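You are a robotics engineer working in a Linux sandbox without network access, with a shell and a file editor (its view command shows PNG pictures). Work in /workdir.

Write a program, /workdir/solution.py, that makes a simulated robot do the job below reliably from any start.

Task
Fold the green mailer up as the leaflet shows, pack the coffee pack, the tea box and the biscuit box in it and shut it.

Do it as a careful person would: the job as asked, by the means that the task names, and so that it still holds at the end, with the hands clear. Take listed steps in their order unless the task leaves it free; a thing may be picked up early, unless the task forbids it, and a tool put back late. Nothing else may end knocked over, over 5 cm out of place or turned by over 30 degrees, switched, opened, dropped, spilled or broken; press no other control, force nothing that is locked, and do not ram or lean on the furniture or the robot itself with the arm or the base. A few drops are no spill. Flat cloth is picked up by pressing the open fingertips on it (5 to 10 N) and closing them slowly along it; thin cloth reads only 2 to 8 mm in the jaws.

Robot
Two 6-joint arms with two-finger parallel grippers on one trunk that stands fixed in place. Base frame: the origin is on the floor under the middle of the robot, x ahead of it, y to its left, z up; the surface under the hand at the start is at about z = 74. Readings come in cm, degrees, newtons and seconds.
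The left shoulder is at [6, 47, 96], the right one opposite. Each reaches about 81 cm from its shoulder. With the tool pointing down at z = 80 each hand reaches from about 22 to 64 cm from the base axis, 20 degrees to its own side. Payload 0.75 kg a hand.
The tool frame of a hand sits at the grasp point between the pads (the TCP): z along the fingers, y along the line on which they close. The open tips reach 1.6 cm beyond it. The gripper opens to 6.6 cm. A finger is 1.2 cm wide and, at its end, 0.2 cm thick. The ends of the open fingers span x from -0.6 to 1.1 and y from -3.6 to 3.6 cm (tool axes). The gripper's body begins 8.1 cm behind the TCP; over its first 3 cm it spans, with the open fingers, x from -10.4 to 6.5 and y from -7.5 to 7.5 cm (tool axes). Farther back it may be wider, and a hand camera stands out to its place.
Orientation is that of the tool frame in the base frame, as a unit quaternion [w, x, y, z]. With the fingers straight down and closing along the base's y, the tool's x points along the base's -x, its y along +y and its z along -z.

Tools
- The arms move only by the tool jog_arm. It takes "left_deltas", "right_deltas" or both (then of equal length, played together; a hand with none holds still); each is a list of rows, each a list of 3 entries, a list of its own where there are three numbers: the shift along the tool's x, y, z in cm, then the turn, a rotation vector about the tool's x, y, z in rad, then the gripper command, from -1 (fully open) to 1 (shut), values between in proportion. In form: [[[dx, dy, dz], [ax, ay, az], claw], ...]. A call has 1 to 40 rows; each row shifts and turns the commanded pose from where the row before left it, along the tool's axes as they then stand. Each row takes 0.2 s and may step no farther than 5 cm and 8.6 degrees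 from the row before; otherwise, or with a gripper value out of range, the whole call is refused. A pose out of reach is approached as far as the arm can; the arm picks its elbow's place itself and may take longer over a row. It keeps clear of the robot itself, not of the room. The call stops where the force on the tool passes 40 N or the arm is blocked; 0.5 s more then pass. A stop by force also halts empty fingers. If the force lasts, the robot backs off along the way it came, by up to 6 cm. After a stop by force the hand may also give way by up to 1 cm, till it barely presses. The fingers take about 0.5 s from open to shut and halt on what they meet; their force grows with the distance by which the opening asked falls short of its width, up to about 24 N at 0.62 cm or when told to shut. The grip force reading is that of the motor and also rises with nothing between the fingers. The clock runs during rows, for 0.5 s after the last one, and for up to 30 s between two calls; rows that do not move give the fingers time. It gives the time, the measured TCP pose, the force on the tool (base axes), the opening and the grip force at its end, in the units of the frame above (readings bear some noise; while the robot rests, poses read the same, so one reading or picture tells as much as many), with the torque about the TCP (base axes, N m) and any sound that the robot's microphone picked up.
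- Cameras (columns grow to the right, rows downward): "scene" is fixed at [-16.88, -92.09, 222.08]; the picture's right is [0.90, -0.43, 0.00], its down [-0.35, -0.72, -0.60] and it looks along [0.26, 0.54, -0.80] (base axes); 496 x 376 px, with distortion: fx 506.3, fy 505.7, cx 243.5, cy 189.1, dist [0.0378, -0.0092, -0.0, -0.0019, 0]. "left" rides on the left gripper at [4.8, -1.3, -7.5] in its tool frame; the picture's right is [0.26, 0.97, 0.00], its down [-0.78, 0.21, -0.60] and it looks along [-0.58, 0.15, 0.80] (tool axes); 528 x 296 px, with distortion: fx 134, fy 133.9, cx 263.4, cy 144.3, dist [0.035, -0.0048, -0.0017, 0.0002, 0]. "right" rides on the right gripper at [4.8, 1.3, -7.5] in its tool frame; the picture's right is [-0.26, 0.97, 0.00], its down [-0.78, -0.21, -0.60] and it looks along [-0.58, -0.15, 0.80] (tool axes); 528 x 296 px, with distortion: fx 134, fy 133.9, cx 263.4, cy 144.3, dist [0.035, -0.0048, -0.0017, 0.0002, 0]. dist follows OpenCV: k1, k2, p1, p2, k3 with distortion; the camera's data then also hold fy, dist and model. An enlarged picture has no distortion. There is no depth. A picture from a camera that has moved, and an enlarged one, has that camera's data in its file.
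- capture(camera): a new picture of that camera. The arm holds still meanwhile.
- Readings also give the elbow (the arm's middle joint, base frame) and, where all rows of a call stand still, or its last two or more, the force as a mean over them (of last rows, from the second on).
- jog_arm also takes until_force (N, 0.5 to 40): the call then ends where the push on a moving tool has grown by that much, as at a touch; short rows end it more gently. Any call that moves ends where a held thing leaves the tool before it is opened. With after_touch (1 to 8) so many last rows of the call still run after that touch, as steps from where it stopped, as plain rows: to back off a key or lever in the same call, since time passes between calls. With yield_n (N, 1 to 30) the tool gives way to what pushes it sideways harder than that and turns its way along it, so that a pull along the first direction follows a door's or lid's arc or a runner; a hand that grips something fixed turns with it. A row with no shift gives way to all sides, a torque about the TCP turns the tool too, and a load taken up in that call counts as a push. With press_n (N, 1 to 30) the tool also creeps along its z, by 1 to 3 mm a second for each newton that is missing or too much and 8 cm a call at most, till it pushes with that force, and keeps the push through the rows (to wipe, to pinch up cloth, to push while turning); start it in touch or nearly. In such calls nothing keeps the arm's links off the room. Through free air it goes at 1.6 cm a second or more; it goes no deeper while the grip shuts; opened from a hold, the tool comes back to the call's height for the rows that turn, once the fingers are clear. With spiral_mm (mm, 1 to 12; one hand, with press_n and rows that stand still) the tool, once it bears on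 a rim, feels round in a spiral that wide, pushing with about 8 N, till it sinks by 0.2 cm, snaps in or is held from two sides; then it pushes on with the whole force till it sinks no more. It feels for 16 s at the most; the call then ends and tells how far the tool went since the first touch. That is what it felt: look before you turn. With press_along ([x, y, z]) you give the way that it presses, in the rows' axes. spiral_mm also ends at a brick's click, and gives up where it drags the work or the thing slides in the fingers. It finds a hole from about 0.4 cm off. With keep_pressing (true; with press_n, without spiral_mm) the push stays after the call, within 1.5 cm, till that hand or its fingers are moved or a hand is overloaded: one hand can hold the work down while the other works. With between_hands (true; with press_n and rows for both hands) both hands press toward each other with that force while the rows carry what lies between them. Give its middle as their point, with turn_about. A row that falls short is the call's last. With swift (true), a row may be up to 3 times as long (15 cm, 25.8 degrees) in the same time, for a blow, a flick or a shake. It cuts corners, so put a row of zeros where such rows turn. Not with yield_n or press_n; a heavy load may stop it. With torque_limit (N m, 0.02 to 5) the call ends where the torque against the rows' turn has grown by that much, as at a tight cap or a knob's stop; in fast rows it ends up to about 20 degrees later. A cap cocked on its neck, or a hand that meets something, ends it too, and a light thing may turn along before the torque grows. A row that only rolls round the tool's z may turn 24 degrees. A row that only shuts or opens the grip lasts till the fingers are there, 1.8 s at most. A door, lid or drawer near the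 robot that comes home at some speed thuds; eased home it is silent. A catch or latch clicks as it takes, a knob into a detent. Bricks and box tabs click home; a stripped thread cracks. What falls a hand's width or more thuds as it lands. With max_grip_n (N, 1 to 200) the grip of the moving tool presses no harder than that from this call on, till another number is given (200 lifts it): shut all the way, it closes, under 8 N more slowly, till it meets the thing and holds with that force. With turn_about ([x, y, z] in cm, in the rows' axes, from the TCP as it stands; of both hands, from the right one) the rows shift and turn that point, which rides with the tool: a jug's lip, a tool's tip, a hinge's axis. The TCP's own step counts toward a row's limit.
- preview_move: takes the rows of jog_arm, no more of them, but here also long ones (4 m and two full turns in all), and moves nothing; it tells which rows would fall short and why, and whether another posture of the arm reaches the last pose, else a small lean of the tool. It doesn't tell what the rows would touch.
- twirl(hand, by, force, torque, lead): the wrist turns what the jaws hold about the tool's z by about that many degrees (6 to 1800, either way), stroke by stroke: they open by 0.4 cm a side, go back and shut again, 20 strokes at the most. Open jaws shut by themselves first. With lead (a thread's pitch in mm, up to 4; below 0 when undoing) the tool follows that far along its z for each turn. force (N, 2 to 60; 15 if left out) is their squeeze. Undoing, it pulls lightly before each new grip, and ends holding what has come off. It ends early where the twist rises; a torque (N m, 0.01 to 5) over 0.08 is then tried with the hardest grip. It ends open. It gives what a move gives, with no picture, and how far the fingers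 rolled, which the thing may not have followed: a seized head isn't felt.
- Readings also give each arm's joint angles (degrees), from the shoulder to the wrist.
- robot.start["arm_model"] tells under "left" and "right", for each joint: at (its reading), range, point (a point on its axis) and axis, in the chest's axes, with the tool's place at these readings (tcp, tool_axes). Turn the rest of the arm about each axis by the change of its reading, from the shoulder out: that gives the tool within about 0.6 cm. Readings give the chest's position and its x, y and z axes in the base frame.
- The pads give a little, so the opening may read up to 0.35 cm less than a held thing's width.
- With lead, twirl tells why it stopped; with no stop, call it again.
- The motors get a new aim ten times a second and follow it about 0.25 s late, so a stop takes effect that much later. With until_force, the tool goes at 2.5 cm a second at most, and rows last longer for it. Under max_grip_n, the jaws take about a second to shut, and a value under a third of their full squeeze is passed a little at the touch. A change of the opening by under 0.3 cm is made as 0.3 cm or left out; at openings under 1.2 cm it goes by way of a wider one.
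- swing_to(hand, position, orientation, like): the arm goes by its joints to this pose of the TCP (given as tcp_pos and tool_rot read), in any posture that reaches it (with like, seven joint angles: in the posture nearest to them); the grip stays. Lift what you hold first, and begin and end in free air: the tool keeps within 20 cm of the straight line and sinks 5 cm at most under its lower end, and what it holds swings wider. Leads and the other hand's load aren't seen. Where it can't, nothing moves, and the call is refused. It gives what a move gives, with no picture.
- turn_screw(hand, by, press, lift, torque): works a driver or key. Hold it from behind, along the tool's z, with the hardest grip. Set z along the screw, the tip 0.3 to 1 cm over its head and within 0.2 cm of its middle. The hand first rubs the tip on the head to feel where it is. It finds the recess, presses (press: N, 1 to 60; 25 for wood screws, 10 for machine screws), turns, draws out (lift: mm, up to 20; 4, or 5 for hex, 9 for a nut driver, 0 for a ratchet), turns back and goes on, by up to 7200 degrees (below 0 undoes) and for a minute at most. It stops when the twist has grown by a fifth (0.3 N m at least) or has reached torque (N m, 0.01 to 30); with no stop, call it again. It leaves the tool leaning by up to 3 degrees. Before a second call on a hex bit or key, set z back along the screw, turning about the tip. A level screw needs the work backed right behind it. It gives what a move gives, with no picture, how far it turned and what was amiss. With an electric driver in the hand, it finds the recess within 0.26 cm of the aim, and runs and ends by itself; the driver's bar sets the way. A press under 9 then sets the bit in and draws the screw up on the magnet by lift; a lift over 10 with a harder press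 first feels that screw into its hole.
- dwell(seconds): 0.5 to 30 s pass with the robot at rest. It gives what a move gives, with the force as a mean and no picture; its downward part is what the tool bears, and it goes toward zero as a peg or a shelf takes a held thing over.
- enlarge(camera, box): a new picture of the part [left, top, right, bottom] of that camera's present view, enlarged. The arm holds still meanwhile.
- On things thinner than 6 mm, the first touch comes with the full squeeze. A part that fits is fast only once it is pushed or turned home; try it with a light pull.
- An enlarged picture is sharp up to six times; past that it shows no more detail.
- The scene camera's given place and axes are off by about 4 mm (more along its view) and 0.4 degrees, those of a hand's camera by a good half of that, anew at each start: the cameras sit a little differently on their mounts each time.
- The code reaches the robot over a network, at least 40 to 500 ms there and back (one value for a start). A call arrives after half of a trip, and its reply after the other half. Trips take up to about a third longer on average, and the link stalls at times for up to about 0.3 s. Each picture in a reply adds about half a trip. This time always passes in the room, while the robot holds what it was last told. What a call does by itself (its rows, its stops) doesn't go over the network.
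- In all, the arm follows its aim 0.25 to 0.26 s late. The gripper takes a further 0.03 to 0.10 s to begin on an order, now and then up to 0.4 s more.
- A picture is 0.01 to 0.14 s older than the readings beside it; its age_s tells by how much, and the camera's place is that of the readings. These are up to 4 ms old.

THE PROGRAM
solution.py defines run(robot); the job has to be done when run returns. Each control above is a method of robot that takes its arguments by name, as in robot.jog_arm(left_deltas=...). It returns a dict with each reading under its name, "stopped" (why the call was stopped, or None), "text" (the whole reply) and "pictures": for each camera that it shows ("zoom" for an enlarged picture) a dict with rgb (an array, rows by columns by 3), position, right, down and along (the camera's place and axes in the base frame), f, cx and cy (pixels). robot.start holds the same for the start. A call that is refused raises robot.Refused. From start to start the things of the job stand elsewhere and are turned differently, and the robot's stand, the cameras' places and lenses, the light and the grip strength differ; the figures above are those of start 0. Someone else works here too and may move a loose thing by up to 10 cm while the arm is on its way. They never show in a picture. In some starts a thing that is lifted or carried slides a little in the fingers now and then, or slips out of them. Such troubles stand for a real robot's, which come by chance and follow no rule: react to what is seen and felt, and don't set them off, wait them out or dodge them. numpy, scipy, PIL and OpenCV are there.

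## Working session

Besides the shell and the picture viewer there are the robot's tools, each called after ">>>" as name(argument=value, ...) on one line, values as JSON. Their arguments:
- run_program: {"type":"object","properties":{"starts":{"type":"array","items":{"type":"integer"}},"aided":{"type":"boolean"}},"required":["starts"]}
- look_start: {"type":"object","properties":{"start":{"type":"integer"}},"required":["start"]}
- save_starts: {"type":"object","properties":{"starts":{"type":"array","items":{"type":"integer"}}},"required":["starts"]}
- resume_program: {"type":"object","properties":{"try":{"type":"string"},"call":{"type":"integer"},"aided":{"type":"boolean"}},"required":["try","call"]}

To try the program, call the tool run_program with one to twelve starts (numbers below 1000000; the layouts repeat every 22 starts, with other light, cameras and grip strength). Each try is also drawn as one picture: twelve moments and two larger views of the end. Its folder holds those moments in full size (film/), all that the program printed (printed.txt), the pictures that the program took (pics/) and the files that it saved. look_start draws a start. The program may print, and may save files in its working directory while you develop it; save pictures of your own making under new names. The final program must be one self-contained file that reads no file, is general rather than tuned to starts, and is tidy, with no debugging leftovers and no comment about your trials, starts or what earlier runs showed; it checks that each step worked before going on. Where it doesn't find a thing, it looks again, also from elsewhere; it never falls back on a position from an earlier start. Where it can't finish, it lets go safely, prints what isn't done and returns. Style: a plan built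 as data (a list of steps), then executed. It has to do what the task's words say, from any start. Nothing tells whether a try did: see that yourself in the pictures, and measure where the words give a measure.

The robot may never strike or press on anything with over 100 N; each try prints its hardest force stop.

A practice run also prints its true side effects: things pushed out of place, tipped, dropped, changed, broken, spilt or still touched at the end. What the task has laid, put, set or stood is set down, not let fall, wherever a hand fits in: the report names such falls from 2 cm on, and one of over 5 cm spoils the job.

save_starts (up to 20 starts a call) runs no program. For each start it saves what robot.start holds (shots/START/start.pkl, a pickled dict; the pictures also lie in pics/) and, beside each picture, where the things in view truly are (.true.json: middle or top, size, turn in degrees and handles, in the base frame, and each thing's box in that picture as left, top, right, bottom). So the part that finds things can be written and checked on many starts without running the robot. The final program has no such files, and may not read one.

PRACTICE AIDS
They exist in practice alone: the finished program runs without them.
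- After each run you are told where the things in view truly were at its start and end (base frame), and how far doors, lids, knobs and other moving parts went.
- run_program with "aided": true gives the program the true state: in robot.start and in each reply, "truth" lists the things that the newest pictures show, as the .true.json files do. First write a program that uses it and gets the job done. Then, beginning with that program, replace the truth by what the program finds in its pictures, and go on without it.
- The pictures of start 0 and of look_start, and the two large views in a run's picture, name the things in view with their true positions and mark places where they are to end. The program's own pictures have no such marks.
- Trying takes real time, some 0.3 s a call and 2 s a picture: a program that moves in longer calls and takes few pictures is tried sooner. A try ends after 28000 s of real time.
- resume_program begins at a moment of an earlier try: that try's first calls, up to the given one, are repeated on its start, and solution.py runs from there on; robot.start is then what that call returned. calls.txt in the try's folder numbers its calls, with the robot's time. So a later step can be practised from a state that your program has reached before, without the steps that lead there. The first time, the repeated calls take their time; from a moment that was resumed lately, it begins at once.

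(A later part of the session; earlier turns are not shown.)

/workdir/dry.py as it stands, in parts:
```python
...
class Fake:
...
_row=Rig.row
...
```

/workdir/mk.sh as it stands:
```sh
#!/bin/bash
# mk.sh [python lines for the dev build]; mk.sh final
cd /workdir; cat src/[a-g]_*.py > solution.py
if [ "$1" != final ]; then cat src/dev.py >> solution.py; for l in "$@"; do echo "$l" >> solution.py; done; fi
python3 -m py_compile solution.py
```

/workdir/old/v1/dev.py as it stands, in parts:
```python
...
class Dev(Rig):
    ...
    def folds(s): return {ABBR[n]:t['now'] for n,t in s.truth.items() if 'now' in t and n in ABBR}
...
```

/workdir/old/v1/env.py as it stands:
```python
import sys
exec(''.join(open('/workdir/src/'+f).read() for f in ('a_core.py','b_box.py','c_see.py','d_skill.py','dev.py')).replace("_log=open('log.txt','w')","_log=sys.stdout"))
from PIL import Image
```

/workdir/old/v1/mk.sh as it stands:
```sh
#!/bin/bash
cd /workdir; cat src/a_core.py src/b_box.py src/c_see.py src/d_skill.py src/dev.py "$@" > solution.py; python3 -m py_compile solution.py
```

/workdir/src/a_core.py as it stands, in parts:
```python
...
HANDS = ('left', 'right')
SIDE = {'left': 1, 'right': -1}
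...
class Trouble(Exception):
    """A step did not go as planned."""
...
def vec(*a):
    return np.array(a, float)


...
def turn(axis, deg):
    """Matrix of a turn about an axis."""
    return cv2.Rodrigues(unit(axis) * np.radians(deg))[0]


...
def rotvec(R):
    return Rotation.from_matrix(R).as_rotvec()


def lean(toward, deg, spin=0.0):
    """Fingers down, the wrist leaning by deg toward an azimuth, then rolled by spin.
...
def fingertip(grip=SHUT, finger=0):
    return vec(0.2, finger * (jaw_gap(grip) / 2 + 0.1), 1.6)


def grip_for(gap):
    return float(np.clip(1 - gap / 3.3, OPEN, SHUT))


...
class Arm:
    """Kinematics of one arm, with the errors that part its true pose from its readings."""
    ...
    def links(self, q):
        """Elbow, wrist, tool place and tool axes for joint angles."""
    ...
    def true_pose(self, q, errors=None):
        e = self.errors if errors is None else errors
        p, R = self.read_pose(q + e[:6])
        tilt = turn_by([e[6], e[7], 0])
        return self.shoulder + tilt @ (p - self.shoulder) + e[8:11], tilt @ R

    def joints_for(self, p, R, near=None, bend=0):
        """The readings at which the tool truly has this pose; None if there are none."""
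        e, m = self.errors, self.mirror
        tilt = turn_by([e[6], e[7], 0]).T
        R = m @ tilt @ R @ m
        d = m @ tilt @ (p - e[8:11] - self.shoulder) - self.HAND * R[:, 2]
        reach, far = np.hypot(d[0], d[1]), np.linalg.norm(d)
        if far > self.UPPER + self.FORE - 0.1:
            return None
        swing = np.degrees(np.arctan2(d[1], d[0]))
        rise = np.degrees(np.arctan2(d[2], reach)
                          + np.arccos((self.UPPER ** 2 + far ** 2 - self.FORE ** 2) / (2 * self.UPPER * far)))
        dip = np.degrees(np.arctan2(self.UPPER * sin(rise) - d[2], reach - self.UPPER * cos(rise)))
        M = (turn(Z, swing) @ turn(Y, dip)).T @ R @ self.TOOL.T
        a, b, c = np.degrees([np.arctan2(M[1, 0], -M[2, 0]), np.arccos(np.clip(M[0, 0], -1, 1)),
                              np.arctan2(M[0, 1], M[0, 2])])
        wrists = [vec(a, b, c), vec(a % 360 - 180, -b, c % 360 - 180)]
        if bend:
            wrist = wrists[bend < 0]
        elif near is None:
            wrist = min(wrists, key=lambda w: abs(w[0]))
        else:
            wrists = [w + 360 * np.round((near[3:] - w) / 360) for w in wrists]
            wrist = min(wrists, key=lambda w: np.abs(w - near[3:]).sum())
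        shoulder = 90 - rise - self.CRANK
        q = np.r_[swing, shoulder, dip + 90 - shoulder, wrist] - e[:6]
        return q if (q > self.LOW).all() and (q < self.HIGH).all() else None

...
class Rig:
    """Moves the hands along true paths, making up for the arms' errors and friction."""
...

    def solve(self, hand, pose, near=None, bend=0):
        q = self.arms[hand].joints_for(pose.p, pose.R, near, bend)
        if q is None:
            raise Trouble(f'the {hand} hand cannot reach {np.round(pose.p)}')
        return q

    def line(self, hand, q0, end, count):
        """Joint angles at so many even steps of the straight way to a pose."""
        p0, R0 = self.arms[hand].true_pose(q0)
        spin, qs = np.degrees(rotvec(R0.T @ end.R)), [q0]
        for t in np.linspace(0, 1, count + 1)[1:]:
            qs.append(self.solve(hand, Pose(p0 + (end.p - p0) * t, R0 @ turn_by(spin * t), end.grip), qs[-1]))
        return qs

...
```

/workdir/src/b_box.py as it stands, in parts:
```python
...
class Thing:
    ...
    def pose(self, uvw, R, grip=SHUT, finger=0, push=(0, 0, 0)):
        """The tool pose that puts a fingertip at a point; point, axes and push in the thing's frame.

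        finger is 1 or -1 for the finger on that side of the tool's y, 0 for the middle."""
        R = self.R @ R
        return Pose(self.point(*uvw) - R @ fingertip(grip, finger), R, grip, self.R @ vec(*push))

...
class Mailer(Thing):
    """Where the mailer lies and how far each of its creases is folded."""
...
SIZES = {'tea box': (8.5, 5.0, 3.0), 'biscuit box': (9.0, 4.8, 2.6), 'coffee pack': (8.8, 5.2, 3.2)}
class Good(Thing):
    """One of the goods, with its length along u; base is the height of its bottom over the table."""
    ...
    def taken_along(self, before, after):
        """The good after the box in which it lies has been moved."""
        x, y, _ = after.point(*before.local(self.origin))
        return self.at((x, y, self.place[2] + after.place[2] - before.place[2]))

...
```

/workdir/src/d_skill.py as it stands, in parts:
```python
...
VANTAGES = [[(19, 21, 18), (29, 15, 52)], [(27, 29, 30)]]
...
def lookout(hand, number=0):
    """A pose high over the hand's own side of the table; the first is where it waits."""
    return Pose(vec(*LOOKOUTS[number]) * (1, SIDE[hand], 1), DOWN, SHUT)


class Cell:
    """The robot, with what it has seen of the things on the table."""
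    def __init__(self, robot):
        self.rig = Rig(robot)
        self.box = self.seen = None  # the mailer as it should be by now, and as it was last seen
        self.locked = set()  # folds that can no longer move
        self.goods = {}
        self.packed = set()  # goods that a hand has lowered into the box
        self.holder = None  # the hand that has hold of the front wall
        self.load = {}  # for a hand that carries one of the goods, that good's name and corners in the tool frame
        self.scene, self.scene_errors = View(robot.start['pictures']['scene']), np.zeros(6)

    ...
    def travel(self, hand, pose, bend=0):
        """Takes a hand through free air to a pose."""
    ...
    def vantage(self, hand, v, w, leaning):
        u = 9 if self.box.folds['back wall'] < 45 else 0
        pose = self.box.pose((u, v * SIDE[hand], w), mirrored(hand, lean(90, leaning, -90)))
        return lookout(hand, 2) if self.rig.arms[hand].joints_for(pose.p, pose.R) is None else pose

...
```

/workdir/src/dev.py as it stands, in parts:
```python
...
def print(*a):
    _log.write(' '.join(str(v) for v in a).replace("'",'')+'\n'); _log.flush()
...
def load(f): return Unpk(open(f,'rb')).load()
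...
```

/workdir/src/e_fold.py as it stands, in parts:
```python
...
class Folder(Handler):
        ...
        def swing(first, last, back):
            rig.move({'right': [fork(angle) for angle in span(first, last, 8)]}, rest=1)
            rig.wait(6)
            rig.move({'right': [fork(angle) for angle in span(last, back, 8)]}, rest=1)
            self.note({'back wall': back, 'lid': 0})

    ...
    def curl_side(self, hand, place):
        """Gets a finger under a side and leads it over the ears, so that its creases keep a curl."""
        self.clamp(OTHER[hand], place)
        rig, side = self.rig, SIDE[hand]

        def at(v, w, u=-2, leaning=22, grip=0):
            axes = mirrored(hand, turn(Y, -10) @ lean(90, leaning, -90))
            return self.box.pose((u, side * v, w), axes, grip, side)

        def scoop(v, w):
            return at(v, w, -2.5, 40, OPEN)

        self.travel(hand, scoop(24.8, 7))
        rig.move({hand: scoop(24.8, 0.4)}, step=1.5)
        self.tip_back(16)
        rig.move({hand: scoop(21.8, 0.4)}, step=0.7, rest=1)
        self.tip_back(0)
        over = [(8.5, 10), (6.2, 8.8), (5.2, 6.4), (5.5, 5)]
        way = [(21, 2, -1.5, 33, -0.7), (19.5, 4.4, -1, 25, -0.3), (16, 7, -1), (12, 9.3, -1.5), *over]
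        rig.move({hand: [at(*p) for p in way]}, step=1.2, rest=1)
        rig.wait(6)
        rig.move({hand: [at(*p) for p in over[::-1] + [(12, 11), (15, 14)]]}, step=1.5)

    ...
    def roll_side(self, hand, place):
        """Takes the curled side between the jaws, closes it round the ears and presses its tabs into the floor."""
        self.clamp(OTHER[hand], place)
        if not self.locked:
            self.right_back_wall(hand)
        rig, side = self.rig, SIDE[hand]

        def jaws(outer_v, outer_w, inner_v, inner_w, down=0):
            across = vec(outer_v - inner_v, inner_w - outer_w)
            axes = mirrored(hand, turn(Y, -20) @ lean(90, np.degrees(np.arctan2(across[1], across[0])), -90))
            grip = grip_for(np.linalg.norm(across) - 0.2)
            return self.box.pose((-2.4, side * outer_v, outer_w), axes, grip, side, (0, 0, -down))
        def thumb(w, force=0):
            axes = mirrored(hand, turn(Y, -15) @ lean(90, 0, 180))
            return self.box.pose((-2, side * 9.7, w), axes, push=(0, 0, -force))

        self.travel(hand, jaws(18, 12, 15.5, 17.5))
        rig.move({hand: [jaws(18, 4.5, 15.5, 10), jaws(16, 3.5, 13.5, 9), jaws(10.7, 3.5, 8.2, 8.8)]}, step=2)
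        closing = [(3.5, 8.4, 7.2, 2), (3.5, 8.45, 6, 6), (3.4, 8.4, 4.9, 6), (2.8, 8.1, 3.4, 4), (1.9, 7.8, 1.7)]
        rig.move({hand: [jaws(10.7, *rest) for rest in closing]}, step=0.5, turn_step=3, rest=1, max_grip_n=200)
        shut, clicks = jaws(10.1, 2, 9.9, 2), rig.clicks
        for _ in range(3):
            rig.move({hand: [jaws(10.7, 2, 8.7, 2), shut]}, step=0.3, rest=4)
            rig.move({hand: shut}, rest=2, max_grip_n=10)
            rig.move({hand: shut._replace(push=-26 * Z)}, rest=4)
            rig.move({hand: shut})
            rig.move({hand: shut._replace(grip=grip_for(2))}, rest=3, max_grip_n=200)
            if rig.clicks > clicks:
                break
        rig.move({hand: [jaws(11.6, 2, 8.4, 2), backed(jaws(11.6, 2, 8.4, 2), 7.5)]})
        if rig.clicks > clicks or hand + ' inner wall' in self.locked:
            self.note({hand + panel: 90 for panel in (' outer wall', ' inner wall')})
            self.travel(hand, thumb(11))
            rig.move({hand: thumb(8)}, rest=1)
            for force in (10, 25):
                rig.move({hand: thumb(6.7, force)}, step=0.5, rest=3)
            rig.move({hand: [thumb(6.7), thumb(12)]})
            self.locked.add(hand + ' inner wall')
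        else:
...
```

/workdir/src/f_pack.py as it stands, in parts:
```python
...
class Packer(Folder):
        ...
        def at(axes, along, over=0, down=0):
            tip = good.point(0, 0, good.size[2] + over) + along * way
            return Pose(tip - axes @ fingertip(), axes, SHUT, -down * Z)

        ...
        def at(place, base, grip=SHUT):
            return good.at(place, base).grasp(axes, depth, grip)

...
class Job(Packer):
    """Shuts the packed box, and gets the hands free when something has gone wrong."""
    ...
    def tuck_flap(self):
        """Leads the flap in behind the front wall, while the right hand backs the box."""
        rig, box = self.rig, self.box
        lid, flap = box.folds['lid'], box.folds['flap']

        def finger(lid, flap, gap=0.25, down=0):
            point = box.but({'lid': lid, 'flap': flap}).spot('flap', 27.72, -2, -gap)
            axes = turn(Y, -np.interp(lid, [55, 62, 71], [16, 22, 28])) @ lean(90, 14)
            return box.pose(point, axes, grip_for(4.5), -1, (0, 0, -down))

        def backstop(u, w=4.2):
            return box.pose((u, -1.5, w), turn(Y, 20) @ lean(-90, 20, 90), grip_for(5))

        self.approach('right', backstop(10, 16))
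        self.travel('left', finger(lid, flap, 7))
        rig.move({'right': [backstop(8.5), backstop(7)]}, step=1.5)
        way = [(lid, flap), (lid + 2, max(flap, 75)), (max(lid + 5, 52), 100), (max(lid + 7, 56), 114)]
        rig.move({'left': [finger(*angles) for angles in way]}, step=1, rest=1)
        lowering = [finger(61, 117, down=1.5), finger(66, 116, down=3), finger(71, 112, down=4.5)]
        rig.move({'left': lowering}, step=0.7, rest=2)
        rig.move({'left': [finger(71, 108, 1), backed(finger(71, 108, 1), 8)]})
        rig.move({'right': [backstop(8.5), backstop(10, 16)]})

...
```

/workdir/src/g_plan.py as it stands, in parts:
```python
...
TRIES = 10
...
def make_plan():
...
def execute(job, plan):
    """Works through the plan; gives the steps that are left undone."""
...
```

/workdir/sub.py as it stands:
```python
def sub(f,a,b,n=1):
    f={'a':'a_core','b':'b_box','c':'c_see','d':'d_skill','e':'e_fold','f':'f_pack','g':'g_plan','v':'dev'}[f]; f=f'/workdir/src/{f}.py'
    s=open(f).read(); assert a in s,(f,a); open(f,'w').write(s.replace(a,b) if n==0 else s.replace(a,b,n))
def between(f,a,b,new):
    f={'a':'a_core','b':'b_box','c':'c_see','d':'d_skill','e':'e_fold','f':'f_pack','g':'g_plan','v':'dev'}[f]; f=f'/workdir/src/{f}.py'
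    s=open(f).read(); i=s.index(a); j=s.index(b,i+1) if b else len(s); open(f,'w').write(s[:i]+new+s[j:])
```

View /workdir/v/m.png

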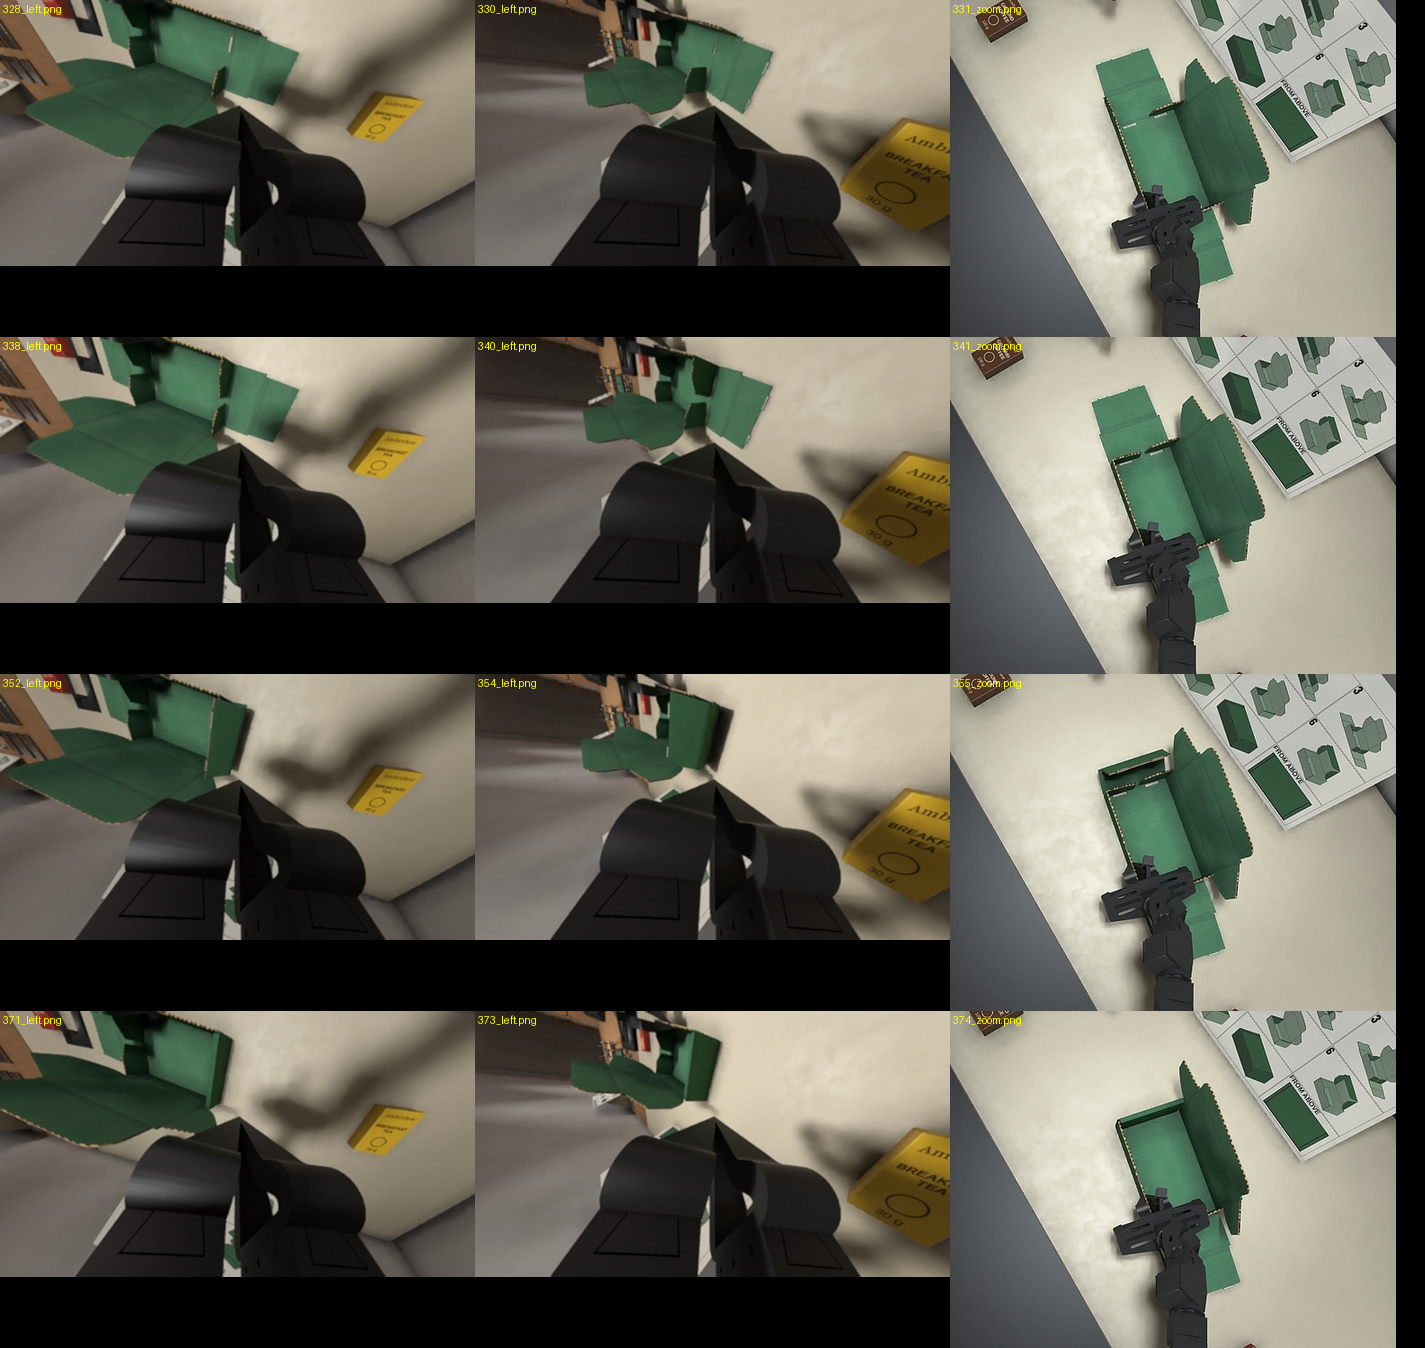

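```bash
cd /workdir; cat > t1.py <<'E'
exec(open('/workdir/env.py').read())
a=Arm('right'); a.LOW=a.LOW-50; a.HIGH=a.HIGH+50
for place in [(37,-2.6,-1),(38.2,-2.6,-3),(37,-3,-5),(40.9,-3,-5),(40.9,0,3),(35,-5,-10),(37,-3,5)]:
    b=Mailer(place)
    for u,w in ((10,16),(10,12),(9,12),(8.5,4.2),(7,4.2)):
        p=b.pose((u,-1.5,w), turn(Y, 20) @ lean(-90, 20, 90), grip_for(5))
        d=np.linalg.norm(p.p-20*p.R[:,2]-a.shoulder)
        print(place,u,w,p.p.round(1),round(d,1),a.joints_for(p.p,p.R))
E
python3 t1.py; cat runs/100_start123/printed.txt | cut -c1-150 | uniq -c; cat runs/100_start131/printed.txt | cut -c1-150| uniq -c
```

```text
(37, -2.6, -1) 10 16 [47.7 -4.8 91.3] 60.9 None
(37, -2.6, -1) 10 12 [47.7 -4.8 87.3] 60.2 [36.28 63.54 24.53 27.92 94.49 42.44]
(37, -2.6, -1) 9 12 [46.7 -4.8 87.3] 59.4 [36.87 58.73 34.02 27.86 90.08 40.77]
(37, -2.6, -1) 8.5 4.2 [46.2 -4.8 79.5] 58.3 [37.17 61.98 42.67 28.4  79.43 35.41]
(37, -2.6, -1) 7 4.2 [44.7 -4.8 79.5] 57.2 [38.1  58.32 50.03 28.88 75.76 34.4 ]
(38.2, -2.6, -3) 10 16 [48.8 -5.2 91.3] 61.3 None
(38.2, -2.6, -3) 10 12 [48.8 -5.2 87.3] 60.5 None
(38.2, -2.6, -3) 9 12 [47.8 -5.2 87.3] 59.8 [35.94 60.69 30.16 27.91 91.26 42.6 ]
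(38.2, -2.6, -3) 8.5 4.2 [47.3 -5.1 79.5] 58.7 [36.24 63.36 39.9  28.37 80.16 37.01]
(38.2, -2.6, -3) 7 4.2 [45.8 -5.  79.5] 57.6 [37.19 59.48 47.7  28.84 76.28 35.91]
(37, -3, -5) 10 16 [47.5 -6.  91.3] 59.5 [35.44 55.19 33.27 27.99 92.67 45.05]
(37, -3, -5) 10 12 [47.5 -6.  87.3] 58.7 [35.44 55.8  39.73 28.01 86.42 41.73]
(37, -3, -5) 9 12 [46.5 -5.9 87.3] 58.0 [36.09 53.07 45.01 28.15 83.86 41.09]
(37, -3, -5) 8.5 4.2 [46.  -5.8 79.5] 56.9 [36.42 57.64 51.39 29.19 74.1  36.04]
(37, -3, -5) 7 4.2 [44.5 -5.7 79.5] 55.8 [37.44 54.77 57.15 29.74 71.11 35.42]
(40.9, -3, -5) 10 16 [51.4 -6.  91.3] 62.6 None
(40.9, -3, -5) 10 12 [51.4 -6.  87.3] 61.9 None
(40.9, -3, -5) 9 12 [50.4 -5.9 87.3] 61.1 None
(40.9, -3, -5) 8.5 4.2 [49.9 -5.8 79.5] 60.1 [34.21 70.35 25.83 27.98 86.42 40.34]
(40.9, -3, -5) 7 4.2 [48.4 -5.7 79.5] 58.9 [35.13 64.29 38.04 28.36 80.57 38.23]
(40.9, 0, 3) 10 16 [51.7 -1.5 91.3] 66.7 None
(40.9, 0, 3) 10 12 [51.7 -1.5 87.3] 66.0 None
(40.9, 0, 3) 9 12 [50.7 -1.5 87.3] 65.2 None
(40.9, 0, 3) 8.5 4.2 [50.2 -1.6 79.5] 64.2 None
(40.9, 0, 3) 7 4.2 [48.7 -1.6 79.5] 62.9 None
(35, -5, -10) 10 16 [45.2 -8.9 91.3] 55.2 [34.33 41.04 59.87 28.47 79.86 42.58]
(35, -5, -10) 10 12 [45.2 -8.9 87.3] 54.4 [34.33 43.37 63.44 29.11 74.68 39.67]
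(35, -5, -10) 9 12 [44.2 -8.7 87.3] 53.7 [35.09 41.8  66.38 29.35 73.14 39.63]
(35, -5, -10) 8.5 4.2 [43.7 -8.6 79.5] 52.6 [35.47 47.99 70.72 31.49 63.87 34.24]
(35, -5, -10) 7 4.2 [42.2 -8.4 79.5] 51.6 [36.66 46.06 74.58 32.15 61.69 34.08]
(37, -3, 5) 10 16 [47.8 -4.1 91.3] 62.4 None
(37, -3, 5) 10 12 [47.8 -4.1 87.3] 61.7 None
(37, -3, 5) 9 12 [46.8 -4.2 87.3] 60.9 None
(37, -3, 5) 8.5 4.2 [46.3 -4.2 79.5] 59.8 [37.64 68.36 29.85 27.5  87.67 33.62]
(37, -3, 5) 7 4.2 [44.9 -4.4 79.5] 58.5 [38.43 62.72 41.19 27.82 82.25 31.65]
     10 tuck the flap in: the right hand cannot reach [48. -6. 91.]
      1 Not done: tuck the flap in; press the lid shut
     10 tuck the flap in: the right hand cannot reach [48. -5. 91.]
      1 Not done: tuck the flap in; press the lid shut
```

```bash
cd /workdir; nproc; cat > stress.py <<'E'
import sys
args=sys.argv[1:]; sys.argv=['x']
src=open('/workdir/dry.py').read().split("CUR=['']")[0]
exec(src)
CUR=['']; FAIL=[]
_row2=Rig.row
def row2(s,hand,goal,grip,push):
    a=s.arms[hand]; W=ST.setdefault(CUR[0],{})
    far=60.49-np.linalg.norm(a.links(goal+a.errors[:6])[1]-a.shoulder)
    m=np.minimum(goal-a.LOW,a.HIGH-goal)
    W['far']=min(W.get('far',(99,)),(round(far,1),hand[0])); W['lim']=min(W.get('lim',(999,)),(round(m.min(),1),hand[0]+str(m.argmin())))
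    return _row(s,hand,goal,grip,push)
Rig.row=row2; Rig.play=_play; Rig.steer=_steer
def survey(s):
    T=s.rig.robot.T; P=lambda n:vec(*T[n]['centre'][:2],T[n]['yaw']+90)
    for h in HANDS:
        s.rig.arms[h].errors=rng.normal(size=17)*Arm.SPREAD
        s.rig.swing(h,s.rig.solve(h,lookout(h)))
    s.box=s.seen=Mailer(P('green mailer')); s.goods={n:Good(n,P(n)) for n in SIZES}
Job.survey=survey
def look(s,perhaps=None):
    for h in HANDS:
        if h!=s.holder: [s.travel(h,s.vantage(h,*st)) for st in VANTAGES[0]]
    if MOVED[0] is None or np.abs(MOVED[0]-s.box.place).max()>0.01:
        b=s.box.at(s.box.place+rng.normal(size=3)*((.3,.3,1.2) if s.holder else (.9,.9,2.5))*K)
        s.goods.update({g.name: g.taken_along(s.box, b) for g in s.goods.values() if g.base}); s.box=b
    MOVED[0]=s.box.place; s.seen=s.box
Cell.look=look
def attempt(name,*actions):
    try:
        for a in actions: a()
    except Trouble as t:
        FAIL.append((CUR[0],name,str(t),JOB.box.place.round(1).tolist())); return False
    return True
def perform(job,step):
    CUR[0]=step.name; _perform(job,step)
K=float(args[0]); TRIES=2
import multiprocessing as mp
def one(seed):
    global rng,ST,MOVED,FAIL,JOB
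    rng=np.random.default_rng(seed); ST={}; MOVED=[None]; FAIL=[]; JOB=Job(Fake(seed%22))
    left=execute(JOB,make_plan()); return seed,ST,FAIL,[s.name for s in left][:1]
with mp.Pool(int(args[3]) if len(args)>3 else 4) as p: R=p.map(one,range(int(args[1]),int(args[2])),1)
for n in [s.name for s in make_plan()]:
    W=[r[1][n] for r in R if n in r[1] and r[1][n]]
    if W: print(f'{n:32}',len(W),'far',[(float(a),b) for a,b in sorted(w['far'] for w in W)[:2]],'lim',[(float(a),b) for a,b in sorted(w['lim'] for w in W)[:2]])
for r in R:
    if r[2] or r[3]: print(r[0],r[3],r[2][:2])
E
ls shots | tr '\n' ' '; time OMP_NUM_THREADS=1 OPENBLAS_NUM_THREADS=1 python3 stress.py 1 0 8 | sed "s/'//g"
```

```text
2
0 1 10 11 12 13 14 15 16 17 18 19 2 3 4 5 6 7 8 9 set the tea box aside            8 far [(6.8, l), (8.9, l)] lim [(18.9, l1), (19.5, l1)]
set the biscuit box aside        8 far [(12.5, l), (12.5, l)] lim [(9.0, r5), (13.0, r5)]
set the coffee pack aside        6 far [(17.0, r), (22.1, r)] lim [(19.8, r5), (24.0, r4)]
lay the blank straight           8 far [(8.2, l), (10.0, l)] lim [(17.3, l1), (17.7, l1)]
lift the right wing              8 far [(2.3, l), (2.7, r)] lim [(5.2, l1), (5.2, l1)]
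bend the front wall              7 far [(9.9, r), (10.4, r)] lim [(12.4, r1), (13.3, r1)]
raise the back wall              7 far [(2.8, r), (3.2, r)] lim [(5.1, r1), (5.9, r1)]
push the blank outward           7 far [(11.6, l), (12.0, l)] lim [(26.5, l1), (27.6, l1)]
raise the front wall             7 far [(0.2, r), (0.5, r)] lim [(5.9, r1), (6.4, r1)]
fold the right back ear in       7 far [(7.4, r), (7.8, r)] lim [(7.9, r1), (8.4, r1)]
fold the right front ear in      7 far [(9.8, r), (10.0, r)] lim [(27.2, r1), (28.3, r1)]
fold the left back ear in        7 far [(5.8, l), (5.9, l)] lim [(5.0, l1), (5.5, l1)]
fold the left front ear in       7 far [(8.1, l), (8.1, l)] lim [(22.7, l1), (24.2, l1)]
curl the left side               7 far [(8.1, l), (8.1, l)] lim [(25.8, l1), (27.3, l1)]
roll and lock the left side      7 far [(3.5, l), (3.5, l)] lim [(12.8, l1), (13.0, l1)]
lean the lid back                7 far [(5.4, l), (5.5, l)] lim [(16.6, l1), (17.9, l1)]
curl the right side              7 far [(8.9, r), (9.0, r)] lim [(24.0, r4), (24.4, r4)]
roll and lock the right side     7 far [(8.9, r), (9.0, r)] lim [(24.7, r1), (24.8, r1)]
set the tray straight            7 far [(12.7, r), (13.0, r)] lim [(22.2, l4), (24.0, r4)]
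pack the coffee pack             7 far [(7.5, l), (7.8, l)] lim [(19.3, l1), (20.1, l1)]
push the coffee pack to its wall 7 far [(2.3, r), (2.8, r)] lim [(4.9, r1), (7.3, r1)]
pack the tea box                 7 far [(2.2, l), (2.6, l)] lim [(7.8, l1), (8.0, l1)]
push the tea box to its wall     7 far [(2.3, l), (2.6, l)] lim [(12.3, l1), (13.0, l1)]
pack the biscuit box             7 far [(2.0, r), (2.7, r)] lim [(7.1, r1), (9.5, r1)]
crease the flap                  7 far [(2.3, r), (2.9, r)] lim [(8.2, l4), (10.6, l4)]
fold the wings in                7 far [(3.7, l), (3.9, l)] lim [(1.9, l4), (7.1, l4)]
draw the box near                7 far [(2.9, l), (3.1, l)] lim [(1.8, r1), (2.1, l1)]
tuck the flap in                 5 far [(1.4, r), (14.3, l)] lim [(11.3, r1), (37.1, r2)]
press the lid shut               1 far [(7.2, l)] lim [(24.0, r4)]
0 [tuck the flap in] [(tuck the flap in, tuck the flap in, the right hand cannot reach [48. -5. 91.], [37.4, -2.6, -3.3]), (tuck the flap in, tuck the flap in, the right hand cannot reach [48. -5. 91.], [37.4, -2.6, -3.3])]
1 [draw the box near] [(draw the box near, draw the box near, the right hand cannot reach [ 62. -11.  78.], [52.2, -0.5, 2.2]), (draw the box near, draw the box near, the right hand cannot reach [ 62. -11.  78.], [52.2, -0.5, 2.2])]
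2 [tuck the flap in] [(tuck the flap in, tuck the flap in, the right hand cannot reach [48. -4. 91.], [37.9, -0.9, -4.3]), (tuck the flap in, tuck the flap in, the right hand cannot reach [48. -4. 91.], [37.9, -0.9, -4.3])]
3 [lift the right wing] [(lift the right wing, lift the right wing, the left hand cannot reach [52.  3. 77.], [32.4, -3.2, -0.6]), (lift the right wing, lift the right wing, the left hand cannot reach [52.  3. 77.], [32.4, -3.2, -0.6])]
4 [tuck the flap in] [(tuck the flap in, tuck the flap in, the right hand cannot reach [48. -7. 91.], [37.7, -4.2, -1.6]), (tuck the flap in, tuck the flap in, the right hand cannot reach [48. -7. 91.], [37.7, -4.2, -1.6])]
5 [draw the box near] [(draw the box near, draw the box near, the left hand cannot reach [62.  8. 78.], [52.2, -1.0, -0.8]), (draw the box near, draw the box near, the left hand cannot reach [62.  8. 78.], [52.2, -1.0, -0.8])]
7 [tuck the flap in] [(tuck the flap in, tuck the flap in, the right hand cannot reach [48. -6. 91.], [37.6, -3.1, -3.3]), (tuck the flap in, tuck the flap in, the right hand cannot reach [48. -6. 91.], [37.6, -3.1, -3.3])]
real	2m54.376s
user	5m42.498s
sys	0m0.351s
```

```bash
cd /workdir; python3 - <<'E'
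import pickle
s=pickle.load(open('shots/0/start.pkl','rb'))
print([j['range'] for j in s['arm_model']['left']['joints']] if 'joints' in s['arm_model']['left'] else s['arm_model']['left'])
E
cat sub.py; grep -h "cal " runs/099_start*/log.txt | sed 's/.*\[array/[array/' | cut -c1-150
```

```text
{'at': [50.35, 8.38, 0.01, 80.76, 0.04, 91.59, 50.23], 'range': [[-175.0, 175.0], [-104.0, 70.0], [0.0, 0.0], [2.0, 178.0], [-175.0, 175.0], [-105.0, 126.0], [-175.0, 175.0]], 'point': [[6.0, 47.0, -4.81], [6.0, 47.0, 0.0], [6.0, 47.0, 0.0], [12.55, 39.1, 28.81], [25.31, 23.7, 29.11], [31.69, 16.0, 29.27], [31.6, 16.1, 18.79]], 'axis': [[0.0, 0.0, -1.0], [0.77, 0.6381, 0.0], [0.0, 0.0, 0.0], [0.77, 0.6381, 0.0], [-0.638, 0.7699, -0.0151], [0.77, 0.638, -0.0007], [0.0086, -0.0093, 0.9999]], 'slides': [False, False, False, False, False, False, False], 'tcp': [31.52, 16.19, 9.29], 'tool_axes': [[-1.0, 0.0013, 0.0078], [0.0014, 1.0, 0.0093], [-0.0078, 0.0093, -0.9999]]}
def sub(f,a,b,n=1):
    f={'a':'a_core','b':'b_box','c':'c_see','d':'d_skill','e':'e_fold','f':'f_pack','g':'g_plan','v':'dev'}[f]; f=f'/workdir/src/{f}.py'
    s=open(f).read(); assert a in s,(f,a); open(f,'w').write(s.replace(a,b) if n==0 else s.replace(a,b,n))
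def between(f,a,b,new):
    f={'a':'a_core','b':'b_box','c':'c_see','d':'d_skill','e':'e_fold','f':'f_pack','g':'g_plan','v':'dev'}[f]; f=f'/workdir/src/{f}.py'
    s=open(f).read(); i=s.index(a); j=s.index(b,i+1) if b else len(s); open(f,'w').write(s[:i]+new+s[j:])
[array([ 0.89,  0.45, -0.18, -1.24, -0.9 ,  1.45]), array([ 0.11,  0.11,  0.12, -2.29,  1.22, -0.58])]
[array([-0.19,  0.37,  0.09,  1.38,  1.31,  0.79]), array([ 0.83,  0.24, -0.3 , -3.14,  2.31,  2.61])]
[array([ 0.26,  0.02,  0.29, -0.92,  0.77,  2.75]), array([-1.17,  0.27,  0.1 ,  3.81,  1.05,  0.35])]
[array([ 0.72,  0.5 , -0.2 , -4.17, -0.03,  0.25]), array([ 0.72,  0.15,  0.01, -0.18, -2.71,  0.17])]
[array([-0.51, -0.08, -0.26,  0.88,  0.02, -4.72]), array([-0.11,  0.05,  0.18,  1.27, -2.29, -3.45])]
[array([-0.55,  0.15, -0.37,  3.07,  1.44,  3.95]), array([-0.55,  0.43, -0.27,  0.88,  2.76,  2.51])]
[array([ 0.36,  0.04, -0.15, -2.47,  0.66,  1.32]), array([ 1.86,  0.4 , -0.24, -4.43, -1.78, -5.07])]
[array([ 0.68, -0.01, -0.29, -2.47,  0.25, -0.95]), array([ 0.05, -0.15, -0.36,  0.17,  0.35, -0.02])]
[array([-1.05,  0.14, -0.14,  1.57,  2.74, -1.  ]), array([-1.08, -0.19,  0.23,  5.15, -0.31,  2.61])]
[array([-1.04,  0.13, -0.51,  4.21, -1.55, -1.51]), array([ 0.28,  0.37, -0.44, -2.15,  0.09, -1.09])]
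[array([ 0.33,  0.12, -0.05, -1.16,  0.88, -0.81]), array([-0.04, -0.44,  0.68,  0.45, -0.58, -1.11])]
[array([-0.12, -0.01,  0.61, -1.31,  1.81,  1.16]), array([ 0.83,  0.14, -0.1 , -0.84, -0.11,  2.15])]
```

```bash
cd /workdir; python3 - <<'E'
from sub import *
between('a',"    def solve(self, hand, pose, near=None, bend=0):","    def line(self",'''    def solve(self, hand, pose, near=None, bend=0):
        """Joint angles for a pose. Just out of reach, the fingertips stay and the wrist leans toward the shoulder."""
        arm, tip = self.arms[hand], self.tip(hand, pose)
        for angle in np.arange(0, 14, 0.5):
            R = turn(np.cross(arm.shoulder - tip, pose.R[:, 2]), angle) @ pose.R
            if (q := arm.joints_for(tip - R @ fingertip(), R, near, bend)) is not None:
                return q
        raise Trouble(f'the {hand} hand cannot reach {np.round(pose.p)}')

''')
sub('a',"if far > self.UPPER + self.FORE - 0.1:","if far > self.UPPER + self.FORE - 0.5:")
sub('f',"box.pose((u, -1.5, w), turn(Y, 20) @ lean(-90, 20, 90), grip_for(5))","box.pose((u, -2, w), turn(Y, 20) @ lean(-90, 25, 90), grip_for(5))")
sub('f',"backstop(10, 16)","backstop(10, 14)",0)
sub('e',"""        rig, side = self.rig, SIDE[hand]

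        def jaws(""","""        rig, side, clicks = self.rig, SIDE[hand], self.clicks_before_rolling[hand]
        clicks.append(rig.clicks)
        stays_shut = len(clicks) > 3 and self.box.folds[hand + ' outer wall'] > 84

        def jaws(""")
sub('e',"shut, clicks = jaws(10.1, 2, 9.9, 2), rig.clicks","shut = jaws(10.1, 2, 9.9, 2)")
sub('e',"""            if rig.clicks > clicks:
                break""","""            if rig.clicks > clicks[0]:
                break""")
sub('e',"if rig.clicks > clicks or hand + ' inner wall' in self.locked:","if rig.clicks > clicks[0] or stays_shut:")
sub('e','''closes it round the ears and presses its tabs into the floor."""''','''closes it round the ears and presses its tabs into the floor.

        They are home once they have clicked, or when the side stays shut however often it is pressed and let go."""''')
sub('d',"""        self.goods = {}
""","""        self.clicks_before_rolling = {hand: [] for hand in HANDS}  # for each side, at each attempt to roll it
        self.goods = {}
""")
E
sed -i 's/errors=rng.normal(size=17)\*Arm.SPREAD/errors=rng.normal(size=17)*Arm.SPREAD*np.r_[1,.4,.4,np.ones(14)]/; s/Fake(seed%22)/Fake(seed%20)/' stress.py
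python3 - <<'E'
s=open('/workdir/stress.py').read()
s=s.replace("Rig.row=row2;","""_solve=Rig.solve
def solve(s,hand,pose,near=None,bend=0):
    q=_solve(s,hand,pose,near,bend)
    if s.arms[hand].joints_for(pose.p,pose.R,near,bend) is None:
        a=np.degrees(np.linalg.norm(rotvec(s.arms[hand].true_pose(q)[1].T@pose.R))); W=ST.setdefault(CUR[0],{}); W['lean']=max(W.get('lean',0),round(a,1))
    return q
Rig.solve=solve
Rig.row=row2;""")
s=s.replace("""sorted(w['lim'] for w in W)[:2]])""","""sorted(w['lim'] for w in W)[:2]],[float(w['lean']) for w in W if 'lean' in w] or '')""")
s=s.replace("if n in r[1] and r[1][n]]","if n in r[1] and 'far' in r[1][n]]")
open('/workdir/stress.py','w').write(s)
E
time OMP_NUM_THREADS=1 OPENBLAS_NUM_THREADS=1 python3 stress.py 1.3 0 12 2 | sed "s/'//g"
```

```text
set the tea box aside            12 far [(6.8, l), (8.8, l)] lim [(19.0, l1), (21.4, l1)] 
set the biscuit box aside        12 far [(12.5, l), (12.5, l)] lim [(8.0, r5), (9.0, r5)] 
set the coffee pack aside        9 far [(10.0, l), (14.8, r)] lim [(17.0, r5), (19.8, r5)] 
lay the blank straight           12 far [(8.2, l), (8.3, r)] lim [(16.2, r1), (16.7, l1)] 
lift the right wing              10 far [(1.9, r), (2.2, r)] lim [(5.0, l1), (5.3, l1)] 
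bend the front wall              10 far [(9.4, r), (9.4, r)] lim [(12.8, r1), (13.0, r1)] 
raise the back wall              10 far [(2.3, r), (2.3, r)] lim [(3.9, r1), (4.7, r1)] 
push the blank outward           10 far [(11.6, l), (11.9, l)] lim [(25.4, r2), (27.8, l1)] 
raise the front wall             10 far [(0.4, r), (1.1, r)] lim [(5.4, r1), (5.7, r1)] 
fold the right back ear in       10 far [(6.8, r), (7.2, r)] lim [(7.1, r1), (7.9, r1)] 
fold the right front ear in      10 far [(9.3, r), (9.6, r)] lim [(28.7, r1), (28.8, r1)] 
fold the left back ear in        10 far [(5.5, l), (5.8, l)] lim [(5.4, l1), (5.5, l1)] 
fold the left front ear in       10 far [(8.0, l), (8.0, l)] lim [(23.5, l1), (24.3, l1)] 
curl the left side               10 far [(8.0, l), (8.0, l)] lim [(26.6, l1), (27.4, l1)] 
roll and lock the left side      10 far [(3.3, l), (3.4, l)] lim [(12.9, l1), (13.1, l1)] 
lean the lid back                10 far [(5.4, l), (5.4, l)] lim [(17.3, l1), (18.0, l1)] 
curl the right side              10 far [(8.4, r), (8.7, r)] lim [(22.0, r4), (23.8, r4)] 
roll and lock the right side     10 far [(8.4, r), (8.7, r)] lim [(25.1, r1), (25.6, r1)] 
set the tray straight            10 far [(12.2, r), (12.4, r)] lim [(22.0, r4), (22.2, l4)] 
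pack the coffee pack             10 far [(7.5, l), (7.6, l)] lim [(20.2, l1), (20.2, l1)] 
push the coffee pack to its wall 10 far [(2.1, r), (2.8, r)] lim [(5.8, r1), (7.7, r1)] 
pack the tea box                 10 far [(2.2, l), (2.2, l)] lim [(8.1, l1), (8.7, l1)] 
push the tea box to its wall     10 far [(2.3, l), (2.3, l)] lim [(13.2, l1), (13.5, l1)] 
pack the biscuit box             10 far [(1.9, r), (2.6, r)] lim [(7.9, r1), (9.9, r1)] 
crease the flap                  10 far [(2.1, r), (2.8, r)] lim [(7.8, l4), (10.3, l4)] 
fold the wings in                10 far [(3.3, l), (3.5, l)] lim [(0.9, l4), (6.1, l4)] 
draw the box near                10 far [(2.4, l), (2.6, r)] lim [(0.1, l1), (0.1, r1)] [3.5, 1.0, 3.0]
tuck the flap in                 10 far [(0.8, l), (0.8, r)] lim [(7.8, r1), (8.5, r1)] 
press the lid shut               10 far [(4.8, l), (6.5, l)] lim [(22.0, r4), (22.8, l1)] 
3 [lay the blank straight] []
8 [lay the blank straight] []
real	4m17.745s
user	8m18.103s
sys	0m0.272s
```

```bash
cd /workdir; ./mk.sh; awk 'length>120' src/[a-g]_*.py
```

```text
(no output)
```

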